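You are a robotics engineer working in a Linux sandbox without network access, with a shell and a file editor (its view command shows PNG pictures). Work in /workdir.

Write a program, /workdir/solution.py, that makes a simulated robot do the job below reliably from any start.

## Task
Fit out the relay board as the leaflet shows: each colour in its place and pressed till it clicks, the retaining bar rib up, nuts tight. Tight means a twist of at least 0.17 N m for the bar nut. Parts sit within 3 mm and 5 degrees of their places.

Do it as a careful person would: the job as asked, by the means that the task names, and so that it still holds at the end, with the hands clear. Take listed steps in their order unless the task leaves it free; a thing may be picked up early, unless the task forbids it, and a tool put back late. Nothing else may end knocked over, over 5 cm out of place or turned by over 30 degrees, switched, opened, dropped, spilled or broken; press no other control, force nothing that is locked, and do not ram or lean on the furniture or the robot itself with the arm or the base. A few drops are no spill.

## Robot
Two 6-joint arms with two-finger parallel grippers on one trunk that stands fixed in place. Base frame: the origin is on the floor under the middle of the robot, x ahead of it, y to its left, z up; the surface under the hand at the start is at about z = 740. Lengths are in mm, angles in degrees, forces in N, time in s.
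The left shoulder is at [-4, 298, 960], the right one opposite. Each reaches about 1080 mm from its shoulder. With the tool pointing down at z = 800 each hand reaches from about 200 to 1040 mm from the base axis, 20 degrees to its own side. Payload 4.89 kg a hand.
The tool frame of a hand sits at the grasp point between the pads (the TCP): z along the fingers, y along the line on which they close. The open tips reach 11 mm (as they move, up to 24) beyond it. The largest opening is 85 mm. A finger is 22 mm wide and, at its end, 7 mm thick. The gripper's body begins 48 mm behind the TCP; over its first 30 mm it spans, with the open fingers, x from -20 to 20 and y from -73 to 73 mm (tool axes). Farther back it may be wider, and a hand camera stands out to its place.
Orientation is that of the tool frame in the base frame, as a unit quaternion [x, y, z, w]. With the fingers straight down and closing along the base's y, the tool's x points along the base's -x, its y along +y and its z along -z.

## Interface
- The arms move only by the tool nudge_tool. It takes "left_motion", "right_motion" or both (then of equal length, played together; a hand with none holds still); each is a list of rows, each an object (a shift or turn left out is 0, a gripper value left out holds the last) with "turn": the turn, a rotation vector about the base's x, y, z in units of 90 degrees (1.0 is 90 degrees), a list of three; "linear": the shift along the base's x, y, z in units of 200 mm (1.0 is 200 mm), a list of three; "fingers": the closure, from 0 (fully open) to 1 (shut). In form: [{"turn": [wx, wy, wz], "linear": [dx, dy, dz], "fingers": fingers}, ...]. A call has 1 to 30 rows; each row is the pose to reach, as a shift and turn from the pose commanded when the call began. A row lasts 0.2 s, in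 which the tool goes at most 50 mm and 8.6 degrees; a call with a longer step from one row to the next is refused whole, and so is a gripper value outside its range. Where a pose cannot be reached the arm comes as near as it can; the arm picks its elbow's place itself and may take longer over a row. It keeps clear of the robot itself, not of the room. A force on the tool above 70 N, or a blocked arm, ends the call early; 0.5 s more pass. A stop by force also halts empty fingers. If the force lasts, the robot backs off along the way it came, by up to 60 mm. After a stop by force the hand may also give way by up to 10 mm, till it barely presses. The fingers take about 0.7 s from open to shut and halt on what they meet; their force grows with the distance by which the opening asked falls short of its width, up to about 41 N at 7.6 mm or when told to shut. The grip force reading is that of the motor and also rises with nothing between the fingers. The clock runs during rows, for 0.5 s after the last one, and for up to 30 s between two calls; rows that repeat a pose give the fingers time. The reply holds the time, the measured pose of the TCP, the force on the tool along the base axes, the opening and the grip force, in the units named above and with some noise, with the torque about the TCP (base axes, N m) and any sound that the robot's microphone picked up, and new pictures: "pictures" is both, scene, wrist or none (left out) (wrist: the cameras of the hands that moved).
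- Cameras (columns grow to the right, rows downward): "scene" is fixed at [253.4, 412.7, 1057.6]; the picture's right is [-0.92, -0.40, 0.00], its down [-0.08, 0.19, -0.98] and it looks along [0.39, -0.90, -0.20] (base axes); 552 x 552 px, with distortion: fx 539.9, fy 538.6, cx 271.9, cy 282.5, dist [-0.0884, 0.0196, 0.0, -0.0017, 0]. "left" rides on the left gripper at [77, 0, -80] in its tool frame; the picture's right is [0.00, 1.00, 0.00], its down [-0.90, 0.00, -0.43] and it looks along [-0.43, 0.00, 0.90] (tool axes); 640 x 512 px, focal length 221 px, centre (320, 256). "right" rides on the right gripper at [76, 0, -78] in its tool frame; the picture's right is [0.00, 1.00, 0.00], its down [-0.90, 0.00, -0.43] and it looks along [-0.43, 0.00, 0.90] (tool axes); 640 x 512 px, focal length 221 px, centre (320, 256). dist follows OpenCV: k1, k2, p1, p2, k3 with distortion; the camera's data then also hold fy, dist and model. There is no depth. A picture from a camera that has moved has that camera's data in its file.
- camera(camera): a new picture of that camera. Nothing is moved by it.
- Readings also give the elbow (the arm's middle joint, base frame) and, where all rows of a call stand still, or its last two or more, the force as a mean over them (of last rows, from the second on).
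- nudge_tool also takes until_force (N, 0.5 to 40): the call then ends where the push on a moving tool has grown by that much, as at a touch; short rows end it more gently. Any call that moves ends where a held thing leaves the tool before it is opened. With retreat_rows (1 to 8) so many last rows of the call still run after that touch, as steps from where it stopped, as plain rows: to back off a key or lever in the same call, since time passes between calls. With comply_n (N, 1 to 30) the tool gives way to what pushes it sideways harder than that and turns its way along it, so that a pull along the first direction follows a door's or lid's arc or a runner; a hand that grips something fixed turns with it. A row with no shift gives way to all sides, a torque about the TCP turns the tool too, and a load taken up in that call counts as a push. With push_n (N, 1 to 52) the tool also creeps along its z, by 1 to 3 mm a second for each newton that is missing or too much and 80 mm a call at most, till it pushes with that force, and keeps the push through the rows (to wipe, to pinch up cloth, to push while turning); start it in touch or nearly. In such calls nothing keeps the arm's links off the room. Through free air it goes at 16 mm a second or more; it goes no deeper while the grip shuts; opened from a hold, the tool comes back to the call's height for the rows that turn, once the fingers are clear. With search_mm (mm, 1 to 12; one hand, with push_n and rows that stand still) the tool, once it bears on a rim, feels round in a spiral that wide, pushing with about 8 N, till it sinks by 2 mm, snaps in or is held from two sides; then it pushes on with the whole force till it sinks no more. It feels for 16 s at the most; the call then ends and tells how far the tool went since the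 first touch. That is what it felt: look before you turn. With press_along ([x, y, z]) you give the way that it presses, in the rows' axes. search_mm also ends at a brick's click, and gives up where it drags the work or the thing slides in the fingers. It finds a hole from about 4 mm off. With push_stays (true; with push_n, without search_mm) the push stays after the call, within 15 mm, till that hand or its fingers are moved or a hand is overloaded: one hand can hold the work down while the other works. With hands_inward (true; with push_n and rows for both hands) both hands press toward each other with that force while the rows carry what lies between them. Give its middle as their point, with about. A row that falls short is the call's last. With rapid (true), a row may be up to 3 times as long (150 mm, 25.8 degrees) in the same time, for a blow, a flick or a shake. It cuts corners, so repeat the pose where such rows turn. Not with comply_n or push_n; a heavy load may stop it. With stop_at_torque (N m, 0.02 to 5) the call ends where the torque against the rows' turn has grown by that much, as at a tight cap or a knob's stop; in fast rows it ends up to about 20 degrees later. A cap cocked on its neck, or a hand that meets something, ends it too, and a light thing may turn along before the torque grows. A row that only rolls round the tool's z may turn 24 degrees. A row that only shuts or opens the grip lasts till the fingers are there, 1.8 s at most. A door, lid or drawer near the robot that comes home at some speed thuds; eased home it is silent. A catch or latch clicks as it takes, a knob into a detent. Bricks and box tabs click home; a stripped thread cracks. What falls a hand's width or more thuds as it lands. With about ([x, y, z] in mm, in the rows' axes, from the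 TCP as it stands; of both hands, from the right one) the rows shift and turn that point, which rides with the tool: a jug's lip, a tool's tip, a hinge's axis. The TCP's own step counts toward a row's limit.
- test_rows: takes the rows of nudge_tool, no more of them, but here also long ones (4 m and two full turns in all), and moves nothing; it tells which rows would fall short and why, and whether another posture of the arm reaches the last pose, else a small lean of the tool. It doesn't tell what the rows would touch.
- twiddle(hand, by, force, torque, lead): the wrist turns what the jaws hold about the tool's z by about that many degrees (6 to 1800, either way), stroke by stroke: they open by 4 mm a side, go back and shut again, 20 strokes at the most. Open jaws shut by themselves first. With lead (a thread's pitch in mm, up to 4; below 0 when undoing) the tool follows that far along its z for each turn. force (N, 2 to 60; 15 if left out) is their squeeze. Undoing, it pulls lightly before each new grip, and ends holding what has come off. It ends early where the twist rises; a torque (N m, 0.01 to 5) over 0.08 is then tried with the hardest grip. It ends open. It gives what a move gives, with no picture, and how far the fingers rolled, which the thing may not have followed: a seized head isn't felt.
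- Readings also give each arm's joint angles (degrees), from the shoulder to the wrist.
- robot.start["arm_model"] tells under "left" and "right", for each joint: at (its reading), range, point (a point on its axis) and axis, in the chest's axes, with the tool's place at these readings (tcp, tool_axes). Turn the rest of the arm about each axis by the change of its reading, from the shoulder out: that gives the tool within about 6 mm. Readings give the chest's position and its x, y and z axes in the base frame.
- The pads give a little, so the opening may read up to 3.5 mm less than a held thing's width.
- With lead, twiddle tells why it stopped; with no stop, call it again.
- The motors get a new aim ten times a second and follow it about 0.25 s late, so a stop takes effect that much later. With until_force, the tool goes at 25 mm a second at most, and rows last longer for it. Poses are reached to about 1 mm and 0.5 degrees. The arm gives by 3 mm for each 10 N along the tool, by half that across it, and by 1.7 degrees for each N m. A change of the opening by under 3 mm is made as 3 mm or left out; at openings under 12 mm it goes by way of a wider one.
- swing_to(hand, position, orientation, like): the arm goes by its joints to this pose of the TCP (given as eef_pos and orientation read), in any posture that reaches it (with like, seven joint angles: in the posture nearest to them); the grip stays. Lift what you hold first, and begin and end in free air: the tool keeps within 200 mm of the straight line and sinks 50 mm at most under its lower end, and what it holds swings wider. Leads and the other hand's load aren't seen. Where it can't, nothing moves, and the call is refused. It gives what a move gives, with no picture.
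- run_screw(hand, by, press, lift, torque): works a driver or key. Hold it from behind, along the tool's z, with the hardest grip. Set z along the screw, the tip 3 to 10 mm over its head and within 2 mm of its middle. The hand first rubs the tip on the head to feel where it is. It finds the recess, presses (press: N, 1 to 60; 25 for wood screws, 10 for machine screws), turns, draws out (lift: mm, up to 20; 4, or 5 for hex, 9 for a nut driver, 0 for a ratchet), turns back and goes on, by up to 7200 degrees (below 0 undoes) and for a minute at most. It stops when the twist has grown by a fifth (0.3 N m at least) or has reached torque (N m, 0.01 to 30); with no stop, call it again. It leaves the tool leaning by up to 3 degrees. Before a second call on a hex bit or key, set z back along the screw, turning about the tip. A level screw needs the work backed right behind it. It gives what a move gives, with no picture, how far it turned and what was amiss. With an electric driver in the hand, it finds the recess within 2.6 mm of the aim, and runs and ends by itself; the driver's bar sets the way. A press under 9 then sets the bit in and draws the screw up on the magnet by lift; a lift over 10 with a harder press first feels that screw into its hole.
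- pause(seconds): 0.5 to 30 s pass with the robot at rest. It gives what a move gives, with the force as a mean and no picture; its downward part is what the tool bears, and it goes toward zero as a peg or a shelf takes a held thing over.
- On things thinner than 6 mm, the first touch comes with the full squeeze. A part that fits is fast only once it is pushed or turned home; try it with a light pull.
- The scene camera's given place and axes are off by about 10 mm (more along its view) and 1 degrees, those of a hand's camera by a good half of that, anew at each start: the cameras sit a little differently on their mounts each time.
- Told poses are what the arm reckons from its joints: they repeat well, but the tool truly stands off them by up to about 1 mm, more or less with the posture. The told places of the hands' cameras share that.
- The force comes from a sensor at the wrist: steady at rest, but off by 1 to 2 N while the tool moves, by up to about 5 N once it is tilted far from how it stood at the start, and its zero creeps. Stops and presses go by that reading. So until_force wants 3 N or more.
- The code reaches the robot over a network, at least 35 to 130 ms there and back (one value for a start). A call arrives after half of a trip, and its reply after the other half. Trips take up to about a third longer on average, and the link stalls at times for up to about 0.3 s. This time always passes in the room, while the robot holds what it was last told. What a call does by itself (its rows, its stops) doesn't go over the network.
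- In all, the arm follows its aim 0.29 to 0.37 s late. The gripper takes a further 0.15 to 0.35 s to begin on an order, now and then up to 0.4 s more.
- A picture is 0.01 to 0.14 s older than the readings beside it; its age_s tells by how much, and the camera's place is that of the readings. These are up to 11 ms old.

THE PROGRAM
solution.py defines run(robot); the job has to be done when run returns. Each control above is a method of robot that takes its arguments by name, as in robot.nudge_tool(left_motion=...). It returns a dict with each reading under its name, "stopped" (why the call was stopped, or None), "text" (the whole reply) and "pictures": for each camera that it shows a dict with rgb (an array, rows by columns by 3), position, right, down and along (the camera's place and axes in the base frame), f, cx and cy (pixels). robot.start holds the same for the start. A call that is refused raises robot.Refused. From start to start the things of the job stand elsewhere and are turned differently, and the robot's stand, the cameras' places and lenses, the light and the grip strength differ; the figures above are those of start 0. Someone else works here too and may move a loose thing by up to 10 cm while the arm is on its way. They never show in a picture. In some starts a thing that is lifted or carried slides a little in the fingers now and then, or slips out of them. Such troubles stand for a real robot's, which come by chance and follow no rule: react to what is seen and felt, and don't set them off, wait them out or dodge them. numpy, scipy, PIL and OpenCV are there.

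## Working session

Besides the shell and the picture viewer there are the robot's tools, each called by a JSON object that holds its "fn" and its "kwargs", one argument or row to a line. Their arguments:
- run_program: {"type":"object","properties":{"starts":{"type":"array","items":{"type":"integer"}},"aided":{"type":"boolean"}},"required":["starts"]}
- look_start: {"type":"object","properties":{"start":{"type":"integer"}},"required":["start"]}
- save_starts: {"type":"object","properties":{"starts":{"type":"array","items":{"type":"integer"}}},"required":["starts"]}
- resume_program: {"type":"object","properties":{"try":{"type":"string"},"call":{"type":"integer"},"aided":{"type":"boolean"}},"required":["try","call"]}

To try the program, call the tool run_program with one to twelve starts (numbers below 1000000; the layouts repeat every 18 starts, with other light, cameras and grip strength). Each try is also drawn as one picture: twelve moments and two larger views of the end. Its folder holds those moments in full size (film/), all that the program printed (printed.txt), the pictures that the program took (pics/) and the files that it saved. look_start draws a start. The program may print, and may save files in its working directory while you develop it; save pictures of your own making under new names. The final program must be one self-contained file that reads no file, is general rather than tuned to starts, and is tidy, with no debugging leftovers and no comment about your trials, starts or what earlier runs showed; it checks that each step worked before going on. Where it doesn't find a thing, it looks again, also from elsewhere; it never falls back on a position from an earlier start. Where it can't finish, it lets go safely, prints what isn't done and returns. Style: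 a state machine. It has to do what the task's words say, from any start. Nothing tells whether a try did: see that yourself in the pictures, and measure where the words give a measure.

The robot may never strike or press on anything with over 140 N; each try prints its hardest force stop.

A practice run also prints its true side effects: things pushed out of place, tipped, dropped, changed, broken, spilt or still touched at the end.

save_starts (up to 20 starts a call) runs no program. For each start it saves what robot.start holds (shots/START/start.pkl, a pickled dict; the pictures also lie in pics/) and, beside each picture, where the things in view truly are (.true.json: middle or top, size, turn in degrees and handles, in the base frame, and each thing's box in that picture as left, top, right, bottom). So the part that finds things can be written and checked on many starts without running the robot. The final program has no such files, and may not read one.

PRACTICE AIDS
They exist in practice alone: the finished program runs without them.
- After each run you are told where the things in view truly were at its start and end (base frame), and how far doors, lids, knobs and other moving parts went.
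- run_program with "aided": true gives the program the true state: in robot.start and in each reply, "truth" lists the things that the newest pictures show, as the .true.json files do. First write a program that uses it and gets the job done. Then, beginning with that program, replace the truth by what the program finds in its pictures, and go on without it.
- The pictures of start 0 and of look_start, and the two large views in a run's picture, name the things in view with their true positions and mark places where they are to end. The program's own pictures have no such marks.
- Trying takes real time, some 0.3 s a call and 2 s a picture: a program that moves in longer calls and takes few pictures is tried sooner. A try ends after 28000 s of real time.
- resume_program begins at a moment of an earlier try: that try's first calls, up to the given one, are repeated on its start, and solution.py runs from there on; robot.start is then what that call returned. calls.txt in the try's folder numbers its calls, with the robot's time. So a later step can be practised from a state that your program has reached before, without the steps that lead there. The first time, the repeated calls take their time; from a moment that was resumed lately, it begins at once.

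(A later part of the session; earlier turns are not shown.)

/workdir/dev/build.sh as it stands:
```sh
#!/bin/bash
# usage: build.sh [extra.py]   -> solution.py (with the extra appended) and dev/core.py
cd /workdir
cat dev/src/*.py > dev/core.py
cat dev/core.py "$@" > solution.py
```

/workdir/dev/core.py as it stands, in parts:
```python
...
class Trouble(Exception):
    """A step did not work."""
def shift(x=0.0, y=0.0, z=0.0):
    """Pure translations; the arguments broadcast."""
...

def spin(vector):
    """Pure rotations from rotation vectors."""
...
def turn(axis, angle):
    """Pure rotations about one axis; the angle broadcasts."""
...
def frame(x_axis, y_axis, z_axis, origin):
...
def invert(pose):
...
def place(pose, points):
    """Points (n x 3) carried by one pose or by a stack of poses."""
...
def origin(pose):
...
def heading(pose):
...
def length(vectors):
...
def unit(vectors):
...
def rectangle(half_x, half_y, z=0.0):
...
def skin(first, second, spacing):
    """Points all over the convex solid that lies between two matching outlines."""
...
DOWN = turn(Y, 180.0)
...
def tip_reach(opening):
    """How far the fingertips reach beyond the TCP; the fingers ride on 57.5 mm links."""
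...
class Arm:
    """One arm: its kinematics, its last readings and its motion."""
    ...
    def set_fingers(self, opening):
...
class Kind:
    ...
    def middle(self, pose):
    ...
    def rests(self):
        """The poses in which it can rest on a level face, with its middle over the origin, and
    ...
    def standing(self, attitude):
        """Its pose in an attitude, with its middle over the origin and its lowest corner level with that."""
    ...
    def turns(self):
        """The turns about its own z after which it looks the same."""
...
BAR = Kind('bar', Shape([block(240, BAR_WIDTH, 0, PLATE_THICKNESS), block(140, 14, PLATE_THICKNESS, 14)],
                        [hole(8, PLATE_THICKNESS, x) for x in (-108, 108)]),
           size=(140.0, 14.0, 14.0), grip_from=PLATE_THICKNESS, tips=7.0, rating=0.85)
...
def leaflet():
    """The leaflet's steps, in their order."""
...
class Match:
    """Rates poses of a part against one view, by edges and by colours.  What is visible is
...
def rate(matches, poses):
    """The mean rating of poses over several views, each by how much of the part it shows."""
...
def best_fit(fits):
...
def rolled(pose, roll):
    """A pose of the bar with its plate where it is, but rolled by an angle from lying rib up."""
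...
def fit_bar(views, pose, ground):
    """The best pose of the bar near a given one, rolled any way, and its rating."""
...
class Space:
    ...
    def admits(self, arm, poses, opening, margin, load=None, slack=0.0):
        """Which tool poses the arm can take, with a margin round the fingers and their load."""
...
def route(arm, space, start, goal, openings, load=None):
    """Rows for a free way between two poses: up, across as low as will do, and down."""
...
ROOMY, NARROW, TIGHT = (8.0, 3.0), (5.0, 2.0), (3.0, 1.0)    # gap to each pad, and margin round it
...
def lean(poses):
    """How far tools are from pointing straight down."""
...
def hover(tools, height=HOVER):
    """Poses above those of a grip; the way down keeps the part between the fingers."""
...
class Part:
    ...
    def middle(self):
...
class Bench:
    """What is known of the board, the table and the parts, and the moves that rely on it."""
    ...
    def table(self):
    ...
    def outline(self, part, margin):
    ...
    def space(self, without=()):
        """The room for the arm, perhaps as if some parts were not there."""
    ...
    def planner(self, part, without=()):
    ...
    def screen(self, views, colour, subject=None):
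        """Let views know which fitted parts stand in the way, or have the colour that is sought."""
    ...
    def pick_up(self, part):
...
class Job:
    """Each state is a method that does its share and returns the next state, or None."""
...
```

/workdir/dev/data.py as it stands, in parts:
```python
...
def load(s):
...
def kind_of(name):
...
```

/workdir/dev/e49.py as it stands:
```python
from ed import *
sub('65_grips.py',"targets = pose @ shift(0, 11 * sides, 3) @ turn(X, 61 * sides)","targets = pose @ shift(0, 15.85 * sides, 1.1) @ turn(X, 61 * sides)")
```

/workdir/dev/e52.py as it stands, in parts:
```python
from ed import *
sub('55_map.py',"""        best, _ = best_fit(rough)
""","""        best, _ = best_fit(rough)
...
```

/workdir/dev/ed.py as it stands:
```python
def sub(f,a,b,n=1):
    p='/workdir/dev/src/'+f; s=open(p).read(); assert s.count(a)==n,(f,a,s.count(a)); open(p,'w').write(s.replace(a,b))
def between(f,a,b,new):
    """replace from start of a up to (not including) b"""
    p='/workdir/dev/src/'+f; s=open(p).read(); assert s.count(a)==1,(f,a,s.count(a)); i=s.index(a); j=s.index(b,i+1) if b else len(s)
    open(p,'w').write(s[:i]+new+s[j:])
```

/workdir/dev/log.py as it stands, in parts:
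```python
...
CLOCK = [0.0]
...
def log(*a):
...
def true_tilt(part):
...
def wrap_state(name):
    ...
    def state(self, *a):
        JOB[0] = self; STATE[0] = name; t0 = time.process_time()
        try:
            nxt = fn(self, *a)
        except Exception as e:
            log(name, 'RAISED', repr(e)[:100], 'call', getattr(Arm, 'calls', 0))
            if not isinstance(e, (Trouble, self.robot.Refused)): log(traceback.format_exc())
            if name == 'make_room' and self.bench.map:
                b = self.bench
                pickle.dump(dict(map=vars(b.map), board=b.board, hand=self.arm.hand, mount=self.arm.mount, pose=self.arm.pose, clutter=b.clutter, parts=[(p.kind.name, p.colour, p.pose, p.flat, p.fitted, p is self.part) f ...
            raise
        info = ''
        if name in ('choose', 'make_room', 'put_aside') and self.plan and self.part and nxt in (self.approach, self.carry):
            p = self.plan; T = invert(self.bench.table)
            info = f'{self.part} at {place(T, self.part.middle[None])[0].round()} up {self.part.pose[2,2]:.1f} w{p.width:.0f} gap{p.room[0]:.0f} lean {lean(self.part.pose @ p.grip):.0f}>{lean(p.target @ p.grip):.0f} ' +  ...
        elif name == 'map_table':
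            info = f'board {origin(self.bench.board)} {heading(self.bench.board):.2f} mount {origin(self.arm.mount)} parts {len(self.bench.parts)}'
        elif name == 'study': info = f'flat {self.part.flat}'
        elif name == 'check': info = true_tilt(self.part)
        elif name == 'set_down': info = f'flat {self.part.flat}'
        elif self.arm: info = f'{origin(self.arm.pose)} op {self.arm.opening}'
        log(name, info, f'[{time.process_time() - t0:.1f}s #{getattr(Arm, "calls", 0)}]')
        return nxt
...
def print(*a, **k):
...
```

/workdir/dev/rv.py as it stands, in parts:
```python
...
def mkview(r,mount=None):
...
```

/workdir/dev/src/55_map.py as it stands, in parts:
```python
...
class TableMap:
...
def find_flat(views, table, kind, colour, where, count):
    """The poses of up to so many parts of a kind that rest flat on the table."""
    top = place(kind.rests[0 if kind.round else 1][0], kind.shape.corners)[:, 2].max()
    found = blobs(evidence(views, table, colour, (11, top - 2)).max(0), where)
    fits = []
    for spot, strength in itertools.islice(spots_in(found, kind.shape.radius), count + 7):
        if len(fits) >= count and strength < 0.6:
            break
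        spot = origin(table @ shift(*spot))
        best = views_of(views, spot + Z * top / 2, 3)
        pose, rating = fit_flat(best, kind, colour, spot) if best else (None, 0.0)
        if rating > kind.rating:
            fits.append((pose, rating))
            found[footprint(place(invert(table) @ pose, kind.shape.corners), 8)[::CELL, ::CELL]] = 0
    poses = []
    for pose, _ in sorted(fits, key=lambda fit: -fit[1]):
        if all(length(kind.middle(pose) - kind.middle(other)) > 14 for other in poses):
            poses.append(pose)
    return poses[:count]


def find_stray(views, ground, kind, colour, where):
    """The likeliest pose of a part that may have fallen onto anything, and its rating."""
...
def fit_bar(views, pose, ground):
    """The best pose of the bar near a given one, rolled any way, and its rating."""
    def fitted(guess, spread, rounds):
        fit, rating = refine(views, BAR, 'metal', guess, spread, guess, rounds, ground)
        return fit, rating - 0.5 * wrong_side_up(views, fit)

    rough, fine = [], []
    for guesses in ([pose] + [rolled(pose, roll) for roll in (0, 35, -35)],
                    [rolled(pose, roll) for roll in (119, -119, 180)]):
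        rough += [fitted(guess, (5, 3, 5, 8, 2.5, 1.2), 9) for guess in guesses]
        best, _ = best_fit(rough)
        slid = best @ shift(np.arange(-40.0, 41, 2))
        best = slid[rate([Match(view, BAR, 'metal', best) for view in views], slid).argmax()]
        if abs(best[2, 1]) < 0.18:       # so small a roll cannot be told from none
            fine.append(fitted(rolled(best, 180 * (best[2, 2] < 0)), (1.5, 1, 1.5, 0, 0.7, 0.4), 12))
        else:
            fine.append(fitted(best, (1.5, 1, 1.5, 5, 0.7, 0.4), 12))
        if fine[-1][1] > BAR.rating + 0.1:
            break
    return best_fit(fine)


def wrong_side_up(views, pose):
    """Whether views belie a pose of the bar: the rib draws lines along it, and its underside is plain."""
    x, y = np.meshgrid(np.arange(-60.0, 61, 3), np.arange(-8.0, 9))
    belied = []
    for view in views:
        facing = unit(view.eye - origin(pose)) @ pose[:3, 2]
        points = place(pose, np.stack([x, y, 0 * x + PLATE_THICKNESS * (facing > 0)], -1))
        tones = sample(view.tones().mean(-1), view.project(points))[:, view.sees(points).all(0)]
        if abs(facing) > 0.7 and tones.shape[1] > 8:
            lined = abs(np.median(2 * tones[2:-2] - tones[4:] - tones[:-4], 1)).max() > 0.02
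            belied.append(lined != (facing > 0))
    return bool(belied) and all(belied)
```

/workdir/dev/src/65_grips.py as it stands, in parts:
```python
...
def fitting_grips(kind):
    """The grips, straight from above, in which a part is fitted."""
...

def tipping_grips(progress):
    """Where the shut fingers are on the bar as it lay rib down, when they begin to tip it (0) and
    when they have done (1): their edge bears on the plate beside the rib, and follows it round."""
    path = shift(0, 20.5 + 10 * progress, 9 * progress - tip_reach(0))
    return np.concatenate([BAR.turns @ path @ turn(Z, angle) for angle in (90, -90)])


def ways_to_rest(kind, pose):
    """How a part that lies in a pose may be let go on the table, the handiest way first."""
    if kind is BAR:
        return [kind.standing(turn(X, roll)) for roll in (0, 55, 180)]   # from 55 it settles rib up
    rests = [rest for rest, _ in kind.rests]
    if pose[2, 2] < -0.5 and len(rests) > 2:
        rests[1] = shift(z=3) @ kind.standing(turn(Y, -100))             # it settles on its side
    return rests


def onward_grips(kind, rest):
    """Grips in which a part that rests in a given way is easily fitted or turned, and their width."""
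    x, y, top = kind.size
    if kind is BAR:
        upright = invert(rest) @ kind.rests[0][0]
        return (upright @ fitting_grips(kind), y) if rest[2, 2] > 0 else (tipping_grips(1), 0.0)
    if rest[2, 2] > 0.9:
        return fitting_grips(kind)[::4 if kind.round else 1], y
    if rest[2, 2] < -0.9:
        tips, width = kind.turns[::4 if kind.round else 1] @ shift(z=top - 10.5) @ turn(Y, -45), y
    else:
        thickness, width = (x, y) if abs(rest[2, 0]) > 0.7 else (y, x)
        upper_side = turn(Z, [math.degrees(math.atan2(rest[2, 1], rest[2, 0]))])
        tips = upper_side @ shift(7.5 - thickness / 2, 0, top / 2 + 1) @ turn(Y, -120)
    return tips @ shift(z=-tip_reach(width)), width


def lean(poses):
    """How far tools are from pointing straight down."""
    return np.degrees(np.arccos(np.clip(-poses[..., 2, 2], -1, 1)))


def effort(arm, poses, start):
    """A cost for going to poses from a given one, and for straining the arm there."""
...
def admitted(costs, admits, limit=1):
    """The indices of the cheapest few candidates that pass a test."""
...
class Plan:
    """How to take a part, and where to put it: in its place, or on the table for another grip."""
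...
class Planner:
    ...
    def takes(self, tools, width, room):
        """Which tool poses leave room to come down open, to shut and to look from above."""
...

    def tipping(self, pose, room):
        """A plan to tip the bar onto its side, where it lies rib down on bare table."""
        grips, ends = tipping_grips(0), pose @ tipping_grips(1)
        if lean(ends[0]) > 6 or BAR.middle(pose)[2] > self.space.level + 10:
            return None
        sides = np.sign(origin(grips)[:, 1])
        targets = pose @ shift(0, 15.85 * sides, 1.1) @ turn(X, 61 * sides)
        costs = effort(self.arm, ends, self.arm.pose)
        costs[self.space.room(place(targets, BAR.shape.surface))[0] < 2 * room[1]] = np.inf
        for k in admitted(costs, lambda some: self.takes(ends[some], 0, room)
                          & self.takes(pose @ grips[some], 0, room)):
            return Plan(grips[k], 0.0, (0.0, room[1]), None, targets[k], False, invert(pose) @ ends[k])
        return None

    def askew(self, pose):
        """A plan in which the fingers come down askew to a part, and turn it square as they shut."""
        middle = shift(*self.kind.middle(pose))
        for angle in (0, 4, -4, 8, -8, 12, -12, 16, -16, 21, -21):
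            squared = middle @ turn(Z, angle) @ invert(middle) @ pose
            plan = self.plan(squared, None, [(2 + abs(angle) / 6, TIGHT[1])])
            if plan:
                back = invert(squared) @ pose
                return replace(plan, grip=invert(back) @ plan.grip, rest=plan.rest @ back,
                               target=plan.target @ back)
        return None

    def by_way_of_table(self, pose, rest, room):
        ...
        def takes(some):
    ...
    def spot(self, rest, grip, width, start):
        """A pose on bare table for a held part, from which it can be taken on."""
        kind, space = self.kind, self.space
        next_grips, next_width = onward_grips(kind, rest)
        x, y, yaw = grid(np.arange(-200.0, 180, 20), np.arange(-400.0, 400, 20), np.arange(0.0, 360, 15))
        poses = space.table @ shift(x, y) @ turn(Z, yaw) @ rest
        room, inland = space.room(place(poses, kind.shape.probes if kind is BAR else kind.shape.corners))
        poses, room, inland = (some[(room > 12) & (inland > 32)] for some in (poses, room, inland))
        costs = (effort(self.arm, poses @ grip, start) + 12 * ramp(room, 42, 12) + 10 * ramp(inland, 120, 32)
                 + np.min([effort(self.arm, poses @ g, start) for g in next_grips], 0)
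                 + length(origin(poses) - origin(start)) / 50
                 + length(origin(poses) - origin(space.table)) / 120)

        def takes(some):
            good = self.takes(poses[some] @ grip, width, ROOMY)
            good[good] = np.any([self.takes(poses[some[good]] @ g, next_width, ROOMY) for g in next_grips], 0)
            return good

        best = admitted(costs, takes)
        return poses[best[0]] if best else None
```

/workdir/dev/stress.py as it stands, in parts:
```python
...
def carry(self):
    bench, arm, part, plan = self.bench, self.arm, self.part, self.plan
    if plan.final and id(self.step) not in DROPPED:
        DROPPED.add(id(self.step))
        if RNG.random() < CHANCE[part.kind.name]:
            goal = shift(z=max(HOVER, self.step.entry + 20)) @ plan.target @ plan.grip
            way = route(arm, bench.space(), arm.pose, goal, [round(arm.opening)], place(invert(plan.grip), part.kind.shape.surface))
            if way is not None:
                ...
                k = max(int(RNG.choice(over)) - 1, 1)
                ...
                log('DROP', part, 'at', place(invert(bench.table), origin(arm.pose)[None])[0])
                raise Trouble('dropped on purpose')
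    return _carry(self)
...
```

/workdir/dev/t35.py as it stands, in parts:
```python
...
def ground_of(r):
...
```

```bash
cd /workdir/dev; cat > t44.py <<'E'
from t35 import *
rng=np.random.default_rng(int(sys.argv[1]))
sel=[c for c in cases if c[2]['tilt']>15 and c[1][0]['n'] not in (141,)]+[c for c in cases if c[2]['tilt']<6][::9]
for run,g,t in sel[int(sys.argv[1])::2]:
    b,ground=ground_of(g[0]); vs=b.screen([mkview(r) for r in g],'metal'); pose=g[0]['part'][2]
    p0,r0=fit_bar(vs,pose,ground); out=[]
    for k in range(6):
        lv=rolled(p0,0); d=lv[:3,:3]@(rng.uniform(-1,1,3)*[15,9,0])+Z*rng.uniform(-3,8)
        q=shift(*d)@p0@shift(z=7)@spin(rng.uniform(-1,1,3)*[20,2,2])@shift(z=-7)
        p,r=fit_bar(vs,q,ground)
        e=length(BAR.middle(p)-t['centre']); tilt=np.degrees(np.arccos(np.clip(p[2,2],-1,1)))
        out.append(f'{r:.2f}'+(f'({e:.0f},{tilt:.0f})' if e>3 or abs(tilt-t['tilt'])>8 else ''))
    print(run[:3],run[9:],g[0]['n'],'true',t['tilt'],f'{r0:.2f}',*out,flush=True)
E
(./py t44.py 0 > /tmp/a0.txt & ./py t44.py 1 > /tmp/a1.txt; wait); cat /tmp/a0.txt /tmp/a1.txt | sort
```

```text
022 180 77 true 0 1.22 1.22 1.22 1.22 1.22 1.22 1.22
022 186 70 true 44 1.06 1.06 1.06 1.06 1.06 1.06 1.06
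025 200 104 true 0 1.23 1.23 1.23 1.23 1.23 1.23 1.23
025 209 17 true 17 1.17 1.16 1.17 1.08(1,4) 1.17 1.17 1.08(2,4)
026 214 88 true 0 1.24 1.24 1.24 1.24 1.24 1.24 1.24
026 222 57 true 44 1.04 1.05 1.05 1.05 1.05 1.05 1.05
027 221 100 true 5 1.20 1.20 1.20 1.20 1.20 1.20 1.20
028 239 154 true 180 1.34 1.34 1.34 1.34 1.34 1.34 1.34
028 240 154 true 0 0.54 0.67(66,75) 0.66(66,75) 0.67(71,75) 0.68(69,100) 0.66(66,75) 0.67(69,75)
028 240 167 true 178 1.36 1.37(3,169) 1.36 1.36 1.36 1.36 1.36
028 240 188 true 179 1.38 1.38 1.38 1.38 1.38 1.38 1.38
028 240 195 true 180 1.43 1.43 1.43 1.43 1.43 1.43 1.43
028 245 133 true 119 0.91 0.90(6,97) 0.91(6,97) 0.90(6,97) 0.91(6,98) 0.91(6,97) 0.91(6,97)
028 245 156 true 119 0.75 0.75 0.75 0.75(1,109) 0.75 0.75 0.75
028 245 17 true 17 1.15 1.06(2,4) 1.15 1.06(2,4) 1.06(2,4) 1.06(2,4) 1.06(2,4)
028 247 214 true 28 1.30 1.30 1.29 1.30 1.30 1.30 1.30
035 258 57 true 44 1.07 1.07 1.07 1.08 1.08 1.08 1.08
035 258 64 true 180 1.33 1.33 1.33 1.33 1.33 1.33 1.28(1,169)
035 259 58 true 4 1.14 1.14 1.14 1.14 1.14 1.14 1.14
035 261 58 true 39 0.96 0.96 0.96 0.96 0.96 0.96 0.96
```

```bash
cd /workdir/dev; cat > e53.py <<'E'
from ed import *
between('55_map.py',"    rough, fine = [], []\n","def wrong_side_up",'''    fits = []
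    for guesses in ([pose] + [rolled(pose, roll) for roll in (35, -35)],
                    [rolled(pose, roll) for roll in (0, 119, -119, 180)]):
        best, _ = best_fit(fits + [fitted(guess, (5, 3, 5, 8, 2.5, 1.2), 9) for guess in guesses])
        slid = best @ shift(np.arange(-40.0, 41, 2))
        best = slid[rate([Match(view, BAR, 'metal', best) for view in views], slid).argmax()]
        fits.append(fitted(best, (1.5, 1, 1.5, 5, 0.7, 0.4), 12))
        if fits[-1][1] > BAR.rating + 0.1:
            break
    best, rating = best_fit(fits)
    if abs(best[2, 1]) < 0.2:            # a small roll is hard to tell from none, which is likelier
        level = fitted(rolled(best, 180 * (best[2, 2] < 0)), (1, 0.7, 1, 0, 0.5, 0.3), 9)
        if level[1] > rating - 0.04:
            return level
    return best, rating


''')
sub('55_map.py',"""    for guesses in ([pose] + [rolled(pose, roll) for roll in (35, -35)],
                    [rolled(pose, roll) for roll in (0, 119, -119, 180)]):""","""    for guesses in ([pose] + [rolled(pose, roll) for roll in (0, 35, -35)],
                    [rolled(pose, roll) for roll in (119, -119, 180)]):""")
E
./py e53.py && ./build.sh && (./py t44.py 0 > /tmp/a0.txt & ./py t44.py 1 > /tmp/a1.txt; wait); cat /tmp/a0.txt /tmp/a1.txt | sort;  (./py t41.py 0 > /tmp/a0.txt & ./py t41.py 1 > /tmp/a1.txt; wait); cat /tmp/a0.txt /tmp/a1.txt | sort | cut -c1-58 | pr -2 -t -w 130 | expand | tr -s ' '
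```

```text
022 180 77 true 0 1.22 1.22 1.22 1.22 1.22 1.22 1.22
022 186 70 true 44 1.06 1.06 1.06 1.06 1.06 1.06 1.06
025 200 104 true 0 1.23 1.23 1.23 1.23 1.23 1.23 1.23
025 209 17 true 17 1.17 1.16 1.17 1.17 1.17 1.17 1.17
026 214 88 true 0 1.24 1.24 1.24 1.24 1.24 1.24 1.24
026 222 57 true 44 1.04 1.05 1.05 1.05 1.05 1.05 1.05
027 221 100 true 5 1.20 1.20 1.20 1.20 1.20 1.20 1.20
028 239 154 true 180 1.34 1.34 1.34 1.34 1.34 1.34 1.34
028 240 154 true 0 0.59 0.53(99,104) 0.60(101,52) 0.59(101,51) 0.54(97,0) 0.64(65,80) 0.60(102,83)
028 240 167 true 178 1.36 1.37(3,168) 1.36 1.36 1.36 1.36 1.36
028 240 188 true 179 1.38 1.38 1.38 1.38 1.38 1.38 1.38
028 240 195 true 180 1.43 1.43 1.43 1.43 1.43 1.43 1.43
028 245 133 true 119 0.95 0.95(6,98) 0.93(6,98) 0.92(6,98) 0.88 0.91(6,97) 0.91(6,97)
028 245 156 true 119 0.75 0.75 0.75 0.75(1,109) 0.75 0.75 0.75
028 245 17 true 17 1.15 1.15 1.15 1.15 1.15 1.15 1.15
028 247 214 true 28 1.30 1.30 1.29 1.30 1.30 1.30 1.30
035 258 57 true 44 1.07 1.07 1.07 1.08 1.08 1.08 1.08
035 258 64 true 180 1.33 1.33 1.33 1.33 1.33 1.33 1.33
035 259 58 true 4 1.14 1.14 1.14 1.14 1.14 1.14 1.14
035 261 58 true 39 0.96 0.96 0.96 0.96 0.96 0.96 0.96
022 180 77 true 0 roll 0 1.22 [-0.1 0.5 -1.6] level 1.22 027 218 81 true 0 roll 0 1.24 [-0.9 -0. -1.5] level 1.24
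022 184 56 true 0 roll 0 1.21 [ 0. 0.1 -2.2] level 1.21 027 221 100 true 5 roll 0 1.20 [ 0.4 -0.5 -0.1] level 1.20
022 185 79 true 5 roll -0 1.19 [-1.1 -0.2 -1.1] level 1.19 027 226 61 true 0 roll 0 1.20 [ 0.4 -0.4 -0.9] level 1.20
022 185 86 true 5 roll -0 1.21 [-0.5 -1.1 -1. ] level 1.21 027 232 17 true 0 roll -0 1.22 [-0.2 0.4 -0.3] level 1.22
022 187 59 true 4 roll -0 1.22 [-0.8 0. 0.7] level 1.22 028 234 151 true 0 roll -0 1.28 [-0.5 0.2 -1.9] level 1.2
022 190 66 true 0 roll 0 1.17 [-0.1 -0. -0.9] level 1.17 028 239 134 true 5 roll 0 1.23 [-0.3 0.7 -0.3] level 1.23
025 200 104 true 0 roll 0 1.23 [ 0.7 0.4 -1.4] level 1.23 028 247 149 true 0 roll -0 1.20 [-0.3 0.3 -1.1] level 1.2
025 210 58 true 0 roll 0 1.28 [-0.7 -0.3 -2.6] level 1.28 028 249 19 true 0 roll -0 1.21 [-1.4 -0.4 0.2] level 1.21
026 213 19 true 0 roll 0 1.27 [-1. -0.7 0. ] level 1.27 035 256 75 true 0 roll 0 1.28 [-0.3 0.1 -2.5] level 1.28
026 214 17 true 0 roll 0 1.25 [-0. -0.1 0. ] level 1.25 035 257 62 true 5 roll -0 1.26 [-0.1 0.2 0.2] level 1.26
026 216 57 true 0 roll -0 1.16 [ 0.5 0. -1.6] level 1.16 035 259 58 true 4 roll -0 1.14 [-0.8 0.3 -0.7] level 1.14
026 229 86 true 0 roll 0 1.23 [-0.3 0.1 -1.8] level 1.23 035 262 69 true 0 roll 0 1.23 [-0.8 0.6 -2.3] level 1.23
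027 211 62 true 0 roll 0 1.29 [ 0. 0.4 -1.1] level 1.29
```

```bash
cd /workdir/dev; cat > t45.py <<'E'
from data import *
import sys,types
rng=np.random.default_rng(1)
for s in map(int,sys.argv[1:]):
    e=pickle.load(open(f'/workdir/data/det{s}.pkl','rb'))
    robot=types.SimpleNamespace(start=pickle.load(open(f'/workdir/shots/{s}/start.pkl','rb')))
    arm=Arm(robot,e['hand']); arm.mount=load(s)['mount']; b=Bench(arm,e['board']); b.map=e['map0']
    for n,ps in e['res'].items(): b.parts+=[Part(*kind_of(n),p) for p in ps]
    steps=leaflet()
    for step in steps[:13]:
        part=next(p for p in b.parts if p.kind is step.kind and p.colour==step.colour and not p.fitted)
        b.map.heights[b.outline(part,10)]=0; part.pose=b.board@step.place; part.fitted=True
    bar=[p for p in b.parts if p.kind is BAR][0]; step=steps[13]; b.map.heights[b.outline(bar,10)]=0
    for trial in range(5):
        sp=b.space([bar]); roll=(180,180,119,-119,180)[trial]
        while True:
            pose=b.table@shift(rng.uniform(-200,150),rng.uniform(-330,330))@turn(Z,rng.uniform(0,360))@BAR.standing(turn(X,roll))
            room,inl=sp.room(place(pose,BAR.shape.surface))
            if room>2 and inl>5: break
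        bar.pose=pose; bar.fitted=False; arm.pose=b.board@shift(z=200)@DOWN; out=[]; t0=time.time()
        def go(pose,ops,load=None):
            w=route(arm,b.space(),arm.pose,pose,ops,load)
            if w is None: out.append('NOWAY')
            arm.pose=pose
        for k in range(5):
            plan=b.planner(bar).plan(bar.pose,b.board@step.place,(ROOMY,NARROW)) or b.planner(bar).plan(bar.pose,b.board@step.place,(TIGHT,))
            if not plan: out.append('NONE'); break
            tool=bar.pose@plan.grip; go(hover(tool),[plan.opening])
            rl=lambda p:np.degrees(np.arctan2(p[2,1],p[2,2]))
            if plan.stroke is not None: out.append(f'tip>{rl(plan.target):.0f}'); bar.pose=plan.target; continue
            b.pick_up(bar); go(shift(z=48)@plan.target@plan.grip,[plan.width],place(invert(plan.grip),BAR.shape.surface)); b.held=None
            if plan.final: out.append('F'); break
            out.append(f'w{plan.width:.0f}g{plan.room[0]:.0f}({lean(tool):.0f},{lean(plan.target@plan.grip):.0f})>{rl(plan.target):.0f}')
            bar.pose=plan.target
            if abs(abs(rl(bar.pose))-55)<3: bar.pose=shift(*BAR.middle(bar.pose)[:2],b.level)@turn(Z,heading(bar.pose))@BAR.rests[0][0]
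        print(s,roll,origin(invert(b.table)@pose)[:2].round(),f'room {room:.0f}',*out,f'{time.time()-t0:.0f}s',flush=True)
E
(./py t45.py 0 2 6 > /tmp/a0.txt & ./py t45.py 5 9 13 > /tmp/a1.txt; wait); cat /tmp/a0.txt /tmp/a1.txt
```

```text
0 180 [-21. 297.] room 11 tip>-119 w14g5(29,35)>-55 F 8s
0 180 [ -41. -242.] room 59 tip>-119 w14g5(29,35)>-55 F 3s
0 119 [-123. -157.] room 40 w14g5(29,35)>55 F 3s
0 -119 [-104. -230.] room 89 w14g5(29,35)>-55 F 2s
0 180 [ -19. -254.] room 20 tip>119 w14g5(29,35)>55 F 4s
2 180 [-148.  211.] room 73 tip>119 w14g5(29,35)>55 F 2s
2 180 [-133. -276.] room 67 w24g8(5,5)>180 tip>119 NONE 3s
2 119 [100. 243.] room 110 w14g5(29,35)>55 F 2s
2 -119 [-130.   90.] room 3 w14g5(29,35)>-55 F 2s
2 180 [ 89. 254.] room 17 tip>119 w14g5(29,35)>55 F 2s
6 180 [  91. -289.] room 46 w24g8(5,5)>180 tip>-119 w14g5(29,35)>-55 F 6s
6 180 [ 149. -169.] room 26 tip>119 NONE 1s
6 119 [-168. -159.] room 26 w14g5(29,35)>55 F 3s
6 -119 [  49. -241.] room 22 w14g3(31,36)>-55 F 3s
6 180 [-162. -196.] room 30 tip>-119 w14g5(29,35)>-55 F 4s
5 180 [-21. 297.] room 18 tip>119 w14g5(29,35)>55 F 6s
5 180 [ -41. -242.] room 25 tip>-119 NONE 1s
5 119 [-102. -218.] room 37 NONE 1s
5 -119 [ -24. -249.] room 31 NONE 1s
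5 180 [-148.  211.] room 74 tip>119 w14g5(29,35)>55 F 4s
9 180 [-133. -276.] room 99 tip>119 w14g5(29,35)>55 F 4s
9 180 [ 89. 254.] room 17 tip>-119 w14g5(29,35)>-55 F 5s
9 119 [  96. -286.] room 26 w14g5(29,35)>55 F 3s
9 -119 [ 155. -169.] room 5 w14g5(29,35)>-55 F 3s
9 180 [-174. -160.] room 15 tip>-119 w14g5(29,35)>-55 F 4s
13 180 [  44. -245.] room 22 tip>-119 w14g3(31,36)>-55 F 3s
13 180 [138. -65.] room 15 tip>119 NONE 1s
13 119 [ 103. -248.] room 27 w14g5(29,35)>55 F 2s
13 -119 [-128.  -72.] room 17 w14g5(29,35)>-55 F 2s
13 180 [-130.  322.] room 45 tip>119 w14g5(29,35)>55 F 3s
```

```bash
cd /workdir/dev; cat > e54.py <<'E'
from ed import *
between('65_grips.py',"def tipping_grips(progress):","def ways_to_rest",'''def tipping_grips(progress):
    """Where the shut fingers are on the bar as it lay rib down, when they begin to tip it (0) and
    when they have done (1): their edge bears on the plate beside the rib, and follows it round."""
    path = shift(0, 20.5 + 10 * progress, 9 * progress - tip_reach(0))
    return np.concatenate([BAR.turns @ path @ turn(Z, angle) for angle in (90, -90)])


def tipped():
    """For each of those grips, the pose in which the bar then lies on an edge, in the same frame."""
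    return np.concatenate([BAR.turns @ shift(0, 15.85, 1.1) @ turn(X, 61)] * 2)


''')
sub('65_grips.py',"""        upright = invert(rest) @ kind.rests[0][0]
        return (upright @ fitting_grips(kind), y) if rest[2, 2] > 0 else (tipping_grips(1), 0.0)
""","""        if rest[2, 2] > 0:
            return invert(rest) @ kind.rests[0][0] @ fitting_grips(kind), y
        by_upper_edge = shift(0, -7, top / 2) @ turn(X, -90) @ turn(Z, [0, 0, 180, 180])
        return tipped() @ by_upper_edge @ shift(z=-tip_reach(top)), top
""")
between('65_grips.py',"    def tipping(self, pose, room):","    def askew",'''    def tipping(self, pose, room):
        """A plan to tip the bar onto an edge, where it lies rib down on bare table."""
        grips, ends, targets = tipping_grips(0), tipping_grips(1), pose @ tipped()
        if lean(pose @ grips[0]) > 6 or BAR.middle(pose)[2] > self.space.level + 10:
            return None
        costs = effort(self.arm, pose @ ends, self.arm.pose)
        costs[self.space.room(place(targets, BAR.shape.surface))[0] < 2 * room[1]] = np.inf
        for k in admitted(costs, lambda some: self.takes(pose @ grips[some], 0, room)
                          & self.takes(pose @ ends[some], 0, room), 4):
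            if self.by_way_of_table(targets[k], ways_to_rest(BAR, pose)[1], NARROW):
                return Plan(grips[k], 0.0, (0.0, room[1]), None, targets[k], False, ends[k])
        return None

''')
E
./py e54.py && ./build.sh && cat > /tmp/q.py <<'E'
from data import *
rest=BAR.standing(turn(X,180))
g,w=onward_grips(BAR,rest)
for k in range(4):
    t=rest@tipped()[k]; tool=rest@g[k]
    print(origin(rest@tipping_grips(0)[k]),BAR.middle(t),place(t,BAR.shape.corners)[:,2].min().round(2),t[2,:3],'tool z',tool[:3,2],'y',tool[:3,1],origin(tool@shift(z=tip_reach(14))))
E
cp /tmp/q.py q.py; ./py q.py; (./py t45.py 0 2 6 > /tmp/a0.txt & ./py t45.py 5 9 13 > /tmp/a1.txt; wait); cat /tmp/a0.txt /tmp/a1.txt
```

```text
[  0.   -20.5   38.02] [ 0.   -9.75  9.52] -0.02 [ 0.   -0.87 -0.48] tool z [ 0.   -0.48 -0.87] y [ 0.   -0.87  0.48] [ 0.   -6.33 15.63]
[-0.   20.5  38.02] [-0.    9.75  9.52] -0.02 [ 0.   -0.87 -0.48] tool z [-0.    0.48 -0.87] y [-0.    0.87  0.48] [-0.    6.33 15.63]
[  0.   -20.5   38.02] [ 0.   -9.75  9.52] -0.02 [ 0.   -0.87 -0.48] tool z [ 0.   -0.48 -0.87] y [-0.    0.87 -0.48] [ 0.   -6.33 15.63]
[-0.   20.5  38.02] [-0.    9.75  9.52] -0.02 [ 0.   -0.87 -0.48] tool z [-0.    0.48 -0.87] y [ 0.   -0.87 -0.48] [-0.    6.33 15.63]
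0 180 [-21. 297.] room 11 tip>-119 w14g5(29,35)>-55 F 7s
0 180 [ -41. -242.] room 59 tip>-119 w14g5(29,35)>-55 F 4s
0 119 [-123. -157.] room 40 w14g5(29,35)>55 F 3s
0 -119 [-104. -230.] room 89 w14g5(29,35)>-55 F 3s
0 180 [ -19. -254.] room 20 tip>-119 w14g5(29,35)>-55 F 3s
2 180 [-148.  211.] room 73 tip>-119 w14g5(29,35)>-55 F 3s
2 180 [-133. -276.] room 67 w24g8(5,5)>180 w24g8(5,5)>180 w24g8(5,5)>180 w24g8(5,5)>180 w24g8(5,5)>180 9s
2 119 [100. 243.] room 110 w14g5(29,35)>55 F 2s
2 -119 [-130.   90.] room 3 w14g5(29,35)>-55 F 2s
2 180 [ 89. 254.] room 17 tip>-119 w14g5(29,35)>-55 F 4s
6 180 [  91. -289.] room 46 w24g8(5,5)>180 tip>-119 w14g5(29,35)>-55 F 7s
6 180 [ 149. -169.] room 26 w24g8(5,5)>180 tip>-119 w14g5(29,35)>-55 F 7s
6 119 [-168. -159.] room 26 w14g5(29,35)>55 F 3s
6 -119 [  49. -241.] room 22 w14g3(31,36)>-55 F 3s
6 180 [-162. -196.] room 30 tip>-119 w14g5(29,35)>-55 F 5s
5 180 [-21. 297.] room 18 tip>-119 w14g5(29,35)>-55 F 10s
5 180 [ -41. -242.] room 25 w24g8(5,5)>180 w24g8(5,5)>180 w24g8(5,5)>180 w24g8(5,5)>180 w24g8(5,5)>180 10s
5 119 [-102. -218.] room 37 NONE 1s
5 -119 [ -24. -249.] room 31 NONE 0s
5 180 [-148.  211.] room 74 tip>-119 w14g5(29,35)>-55 F 4s
9 180 [-133. -276.] room 99 tip>-119 w14g5(29,35)>-55 F 3s
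9 180 [ 89. 254.] room 17 tip>-119 w14g5(29,35)>-55 F 3s
9 119 [  96. -286.] room 26 w14g5(29,35)>55 F 2s
9 -119 [ 155. -169.] room 5 w14g5(29,35)>-55 F 2s
9 180 [-174. -160.] room 15 tip>-119 w14g5(29,35)>-55 F 4s
13 180 [  44. -245.] room 22 tip>-119 w14g5(29,35)>-55 F 4s
13 180 [138. -65.] room 15 tip>-119 w14g5(29,35)>-55 F 4s
13 119 [ 103. -248.] room 27 w14g5(29,35)>55 F 2s
13 -119 [-128.  -72.] room 17 w14g5(29,35)>-55 F 3s
13 180 [-130.  322.] room 45 tip>-119 w14g5(29,35)>-55 F 4s
```

```bash
cd /workdir/dev; sed -e 's/^            if not plan: out.append/            if k==1 and plan.stroke is None and plan.width==24: dbg(b,bar,arm)\n&/' -e 's/^rng=.*/&\ndef dbg(b,bar,arm):\n    P=b.planner(bar); pose=bar.pose; print(origin(invert(b.table)@pose),heading(invert(b.table)@pose),P.takes(pose@tipping_grips(0),0,NARROW),P.takes(pose@tipping_grips(1),0,NARROW),P.space.room(place(pose@tipped(),BAR.shape.surface))[0],P.takes(pose@onward_grips(BAR,BAR.standing(turn(X,180)))[0],14,ROOMY),[P.by_way_of_table(t,ways_to_rest(BAR,pose)[1],NARROW) is not None for t in pose@tipped()],arm.solve(pose@onward_grips(BAR,BAR.standing(turn(X,180)))[0])[0])/' t45.py > q.py; ./py q.py 5
```

```text
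5 180 [-21. 297.] room 18 tip>-119 w14g5(29,35)>-55 F 10s
[ -20. -240.   14.] 150.0 [ True  True  True  True] [ True False  True False] [38.96 46.35 38.96 46.35] [False  True False  True] [False, True, False, True] [[ -29.55   48.59   81.92  130.71   61.      0.43]
 [ -11.2    57.27   60.95  108.13  117.33 -158.81]
 [ -29.55   48.59   81.92  130.71   61.   -179.57]
 [ -11.2    57.27   60.95  108.13  117.33   21.19]]
5 180 [ -41. -242.] room 25 w24g8(5,5)>180 w24g8(5,5)>180 w24g8(5,5)>180 w24g8(5,5)>180 w24g8(5,5)>180 9s
5 119 [-102. -218.] room 37 NONE 0s
5 -119 [ -24. -249.] room 31 NONE 0s
5 180 [-148.  211.] room 74 tip>-119 w14g5(29,35)>-55 F 4s
```

```bash
cd /workdir/dev; cat > e55.py <<'E'
from ed import *
between('65_grips.py',"def onward_grips(kind, rest):","def lean(",'''def onward_grips(kind, rest):
    """The ways in which a part that rests in a given way is easily fitted or turned, each as the
    grips that it takes one after the other, and their width."""
    x, y, top = kind.size
    if kind is BAR and rest[2, 2] < 0:
        by_upper_edge = shift(0, -7, top / 2) @ turn(X, -90) @ turn(Z, [0, 0, 180, 180])
        return np.stack([tipping_grips(1), tipped() @ by_upper_edge @ shift(z=-tip_reach(top))], 1), top
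    if kind is BAR:
        return invert(rest) @ kind.rests[0][0] @ fitting_grips(kind)[:, None], y
    if rest[2, 2] > 0.9:
        return fitting_grips(kind)[::4 if kind.round else 1, None], y
    if rest[2, 2] < -0.9:
        tips, width = kind.turns[::4 if kind.round else 1] @ shift(z=top - 10.5) @ turn(Y, -45), y
    else:
        thickness, width = (x, y) if abs(rest[2, 0]) > 0.7 else (y, x)
        upper_side = turn(Z, [math.degrees(math.atan2(rest[2, 1], rest[2, 0]))])
        tips = upper_side @ shift(7.5 - thickness / 2, 0, top / 2 + 1) @ turn(Y, -120)
    return tips[:, None] @ shift(z=-tip_reach(width)), width


''')
sub('65_grips.py',"next_grips, next_width = onward_grips(kind, rest)","ways, next_width = onward_grips(kind, rest)")
sub('65_grips.py',"np.min([effort(self.arm, poses @ g, start) for g in next_grips], 0)","np.min([effort(self.arm, poses @ way[-1], start) for way in ways], 0)")
sub('65_grips.py',"""            good[good] = np.any([self.takes(poses[some[good]] @ g, next_width, ROOMY) for g in next_grips], 0)
""","""            good[good] = np.any([np.all([self.takes(poses[some[good]] @ next_grip, next_width, ROOMY)
                                         for next_grip in way], 0) for way in ways], 0)
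""")
E
./py e55.py && ./build.sh; (./py t45.py 0 2 6 1 3 > /tmp/a0.txt & ./py t45.py 5 9 13 7 8 > /tmp/a1.txt; wait); cat /tmp/a0.txt /tmp/a1.txt | sed 's/w14g5(29,35)>-*55 F/OK/' | pr -2 -t -w 170 | expand | tr -s ' '
```

```text
0 180 [-21. 297.] room 11 tip>-119 OK 9s 5 180 [-21. 297.] room 18 tip>-119 OK 8s
0 180 [ -41. -242.] room 59 tip>-119 OK 5s 5 180 [ -41. -242.] room 25 w24g8(5,5)>180 tip>-119 OK 4s
0 119 [-123. -157.] room 40 OK 3s 5 119 [-102. -218.] room 37 NONE 0s
0 -119 [-104. -230.] room 89 OK 3s 5 -119 [ -24. -249.] room 31 NONE 0s
0 180 [ -19. -254.] room 20 tip>-119 OK 5s 5 180 [-148. 211.] room 74 tip>-119 OK 6s
2 180 [-148. 211.] room 73 tip>-119 OK 5s 9 180 [-133. -276.] room 99 tip>-119 OK 3s
2 180 [-133. -276.] room 67 w24g8(5,5)>180 tip>-119 OK 7s 9 180 [ 89. 254.] room 17 tip>-119 OK 4s
2 119 [100. 243.] room 110 OK 3s 9 119 [ 96. -286.] room 26 OK 2s
2 -119 [-130. 90.] room 3 OK 2s 9 -119 [ 155. -169.] room 5 OK 2s
2 180 [ 89. 254.] room 17 tip>-119 OK 4s 9 180 [-174. -160.] room 15 tip>-119 OK 4s
6 180 [ 91. -289.] room 46 w24g8(5,5)>180 tip>-119 OK 7s 13 180 [ 44. -245.] room 22 tip>-119 OK 5s
6 180 [ 149. -169.] room 26 w24g8(5,5)>180 tip>-119 OK 7s 13 180 [138. -65.] room 15 tip>-119 OK 4s
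6 119 [-168. -159.] room 26 OK 4s 13 119 [ 103. -248.] room 27 OK 3s
6 -119 [ 49. -241.] room 22 w14g3(31,36)>-55 F 3s 13 -119 [-128. -72.] room 17 OK 4s
6 180 [-162. -196.] room 30 tip>-119 OK 5s 13 180 [-130. 322.] room 45 tip>-119 OK 4s
1 180 [-130. 322.] room 46 tip>-119 OK 5s 7 180 [-73. 172.] room 29 tip>-119 OK 4s
1 180 [-73. 172.] room 29 tip>-119 OK 4s 7 180 [-64. 192.] room 29 tip>-119 OK 5s
1 119 [-61. 188.] room 25 OK 4s 7 119 [-105. 187.] room 12 OK 3s
1 -119 [-93. 187.] room 9 OK 2s 7 -119 [ 97. 284.] room 49 OK 3s
1 180 [ -0. -225.] room 11 w24g8(5,5)>180 tip>-119 OK 5s 7 180 [ -99. -266.] room 17 tip>-119 OK 4s
3 180 [ 96. 290.] room 80 tip>-119 OK 4s 8 180 [ -65. -317.] room 117 w24g8(10,10)>180 tip>-119 OK 6s
3 180 [ -99. -266.] room 17 tip>-119 OK 4s 8 180 [ 89. -289.] room 8 w24g8(10,10)>180 tip>-119 OK 5s
3 119 [ -68. -312.] room 24 NONE 1s 8 119 [ 21. 291.] room 4 OK 3s
3 -119 [ 31. 299.] room 9 OK 3s 8 -119 [ 70. -290.] room 54 OK 2s
3 180 [-177. -296.] room 79 tip>-119 OK 4s 8 180 [-177. -296.] room 79 tip>-119 OK 4s
```

```bash
cd /workdir; cp -r dev/src bak/src_11; cat > dev/barflip.py <<'E'


# ---- development: tumble the bar on purpose, again and again
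RNG = np.random.default_rng(int(abs(time.time() * 1000)) % 100000)
_init = Job.__init__
def init(self, robot):
    _init(self, robot)
    self.todo = self.todo[13:14]
Job.__init__ = init
_carry = Job.carry
def carry(self):
    bench, arm, part, plan = self.bench, self.arm, self.part, self.plan
    if plan.final:
        self.setbacks = self.states = self.vain_searches = 0
        if CLOCK[0] > 1350:
            self.todo = []
            return self.put_aside
        load = place(invert(plan.grip), part.kind.shape.surface)
        space = bench.space()
        spots = []
        for x, y, yaw in ((-77, 0, 90), (0, 130, 0), (0, -130, 0), (77, 0, 90)):
            out = unit(np.array([x, y, 0.0]))
            land = place(bench.board @ shift(*np.array([x, y, 0]) + out * 35) @ turn(Z, yaw), rectangle(100, 15)[None].repeat(1, 0)[0])
            room = space.room(skin(land, land + Z, 8)[None])[0][0]
            for k in (0, 180):
                spots.append((room + RNG.uniform(0, 8), bench.board @ shift(*np.array([x, y, RNG.uniform(70, 110)]) + out * RNG.uniform(5, 9)) @ turn(Z, yaw + k) @ plan.grip))
        for _, goal in sorted(spots, key=lambda s: -s[0]):
            if space.admits(arm, goal[None], 14, 3, load)[0] and route(arm, space, arm.pose, goal, [14], load) is not None:
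                bench.go(goal, load=load, look=False)
                arm.set_fingers(30)
                log('DROP', part, 'at', place(invert(bench.table), origin(arm.pose)[None])[0])
                raise Trouble('dropped on purpose')
        self.todo = []
        return self.put_aside
    return _carry(self)
carry.__name__ = 'carry'
Job.carry = carry
SETBACKS = 6
_study = Job.study
def study(self):
    nxt = _study(self)
    log('   ', true_tilt(self.part), 'fit roll', np.degrees(np.arctan2(self.part.pose[2, 1], self.part.pose[2, 2])).round())
    return nxt
study.__name__ = 'study'
Job.study = study
E
sed -i "s/('FINAL' if p.final else f'to/('FINAL' if p.final else 'TIP' if p.stroke is not None else f'to/" dev/log.py
dev/build.sh dev/log.py dev/barflip.py; dev/py -c "import sys; sys.path.insert(0,'/workdir'); import os; os.chdir('/tmp'); import solution"
```

```text
(no output)
```

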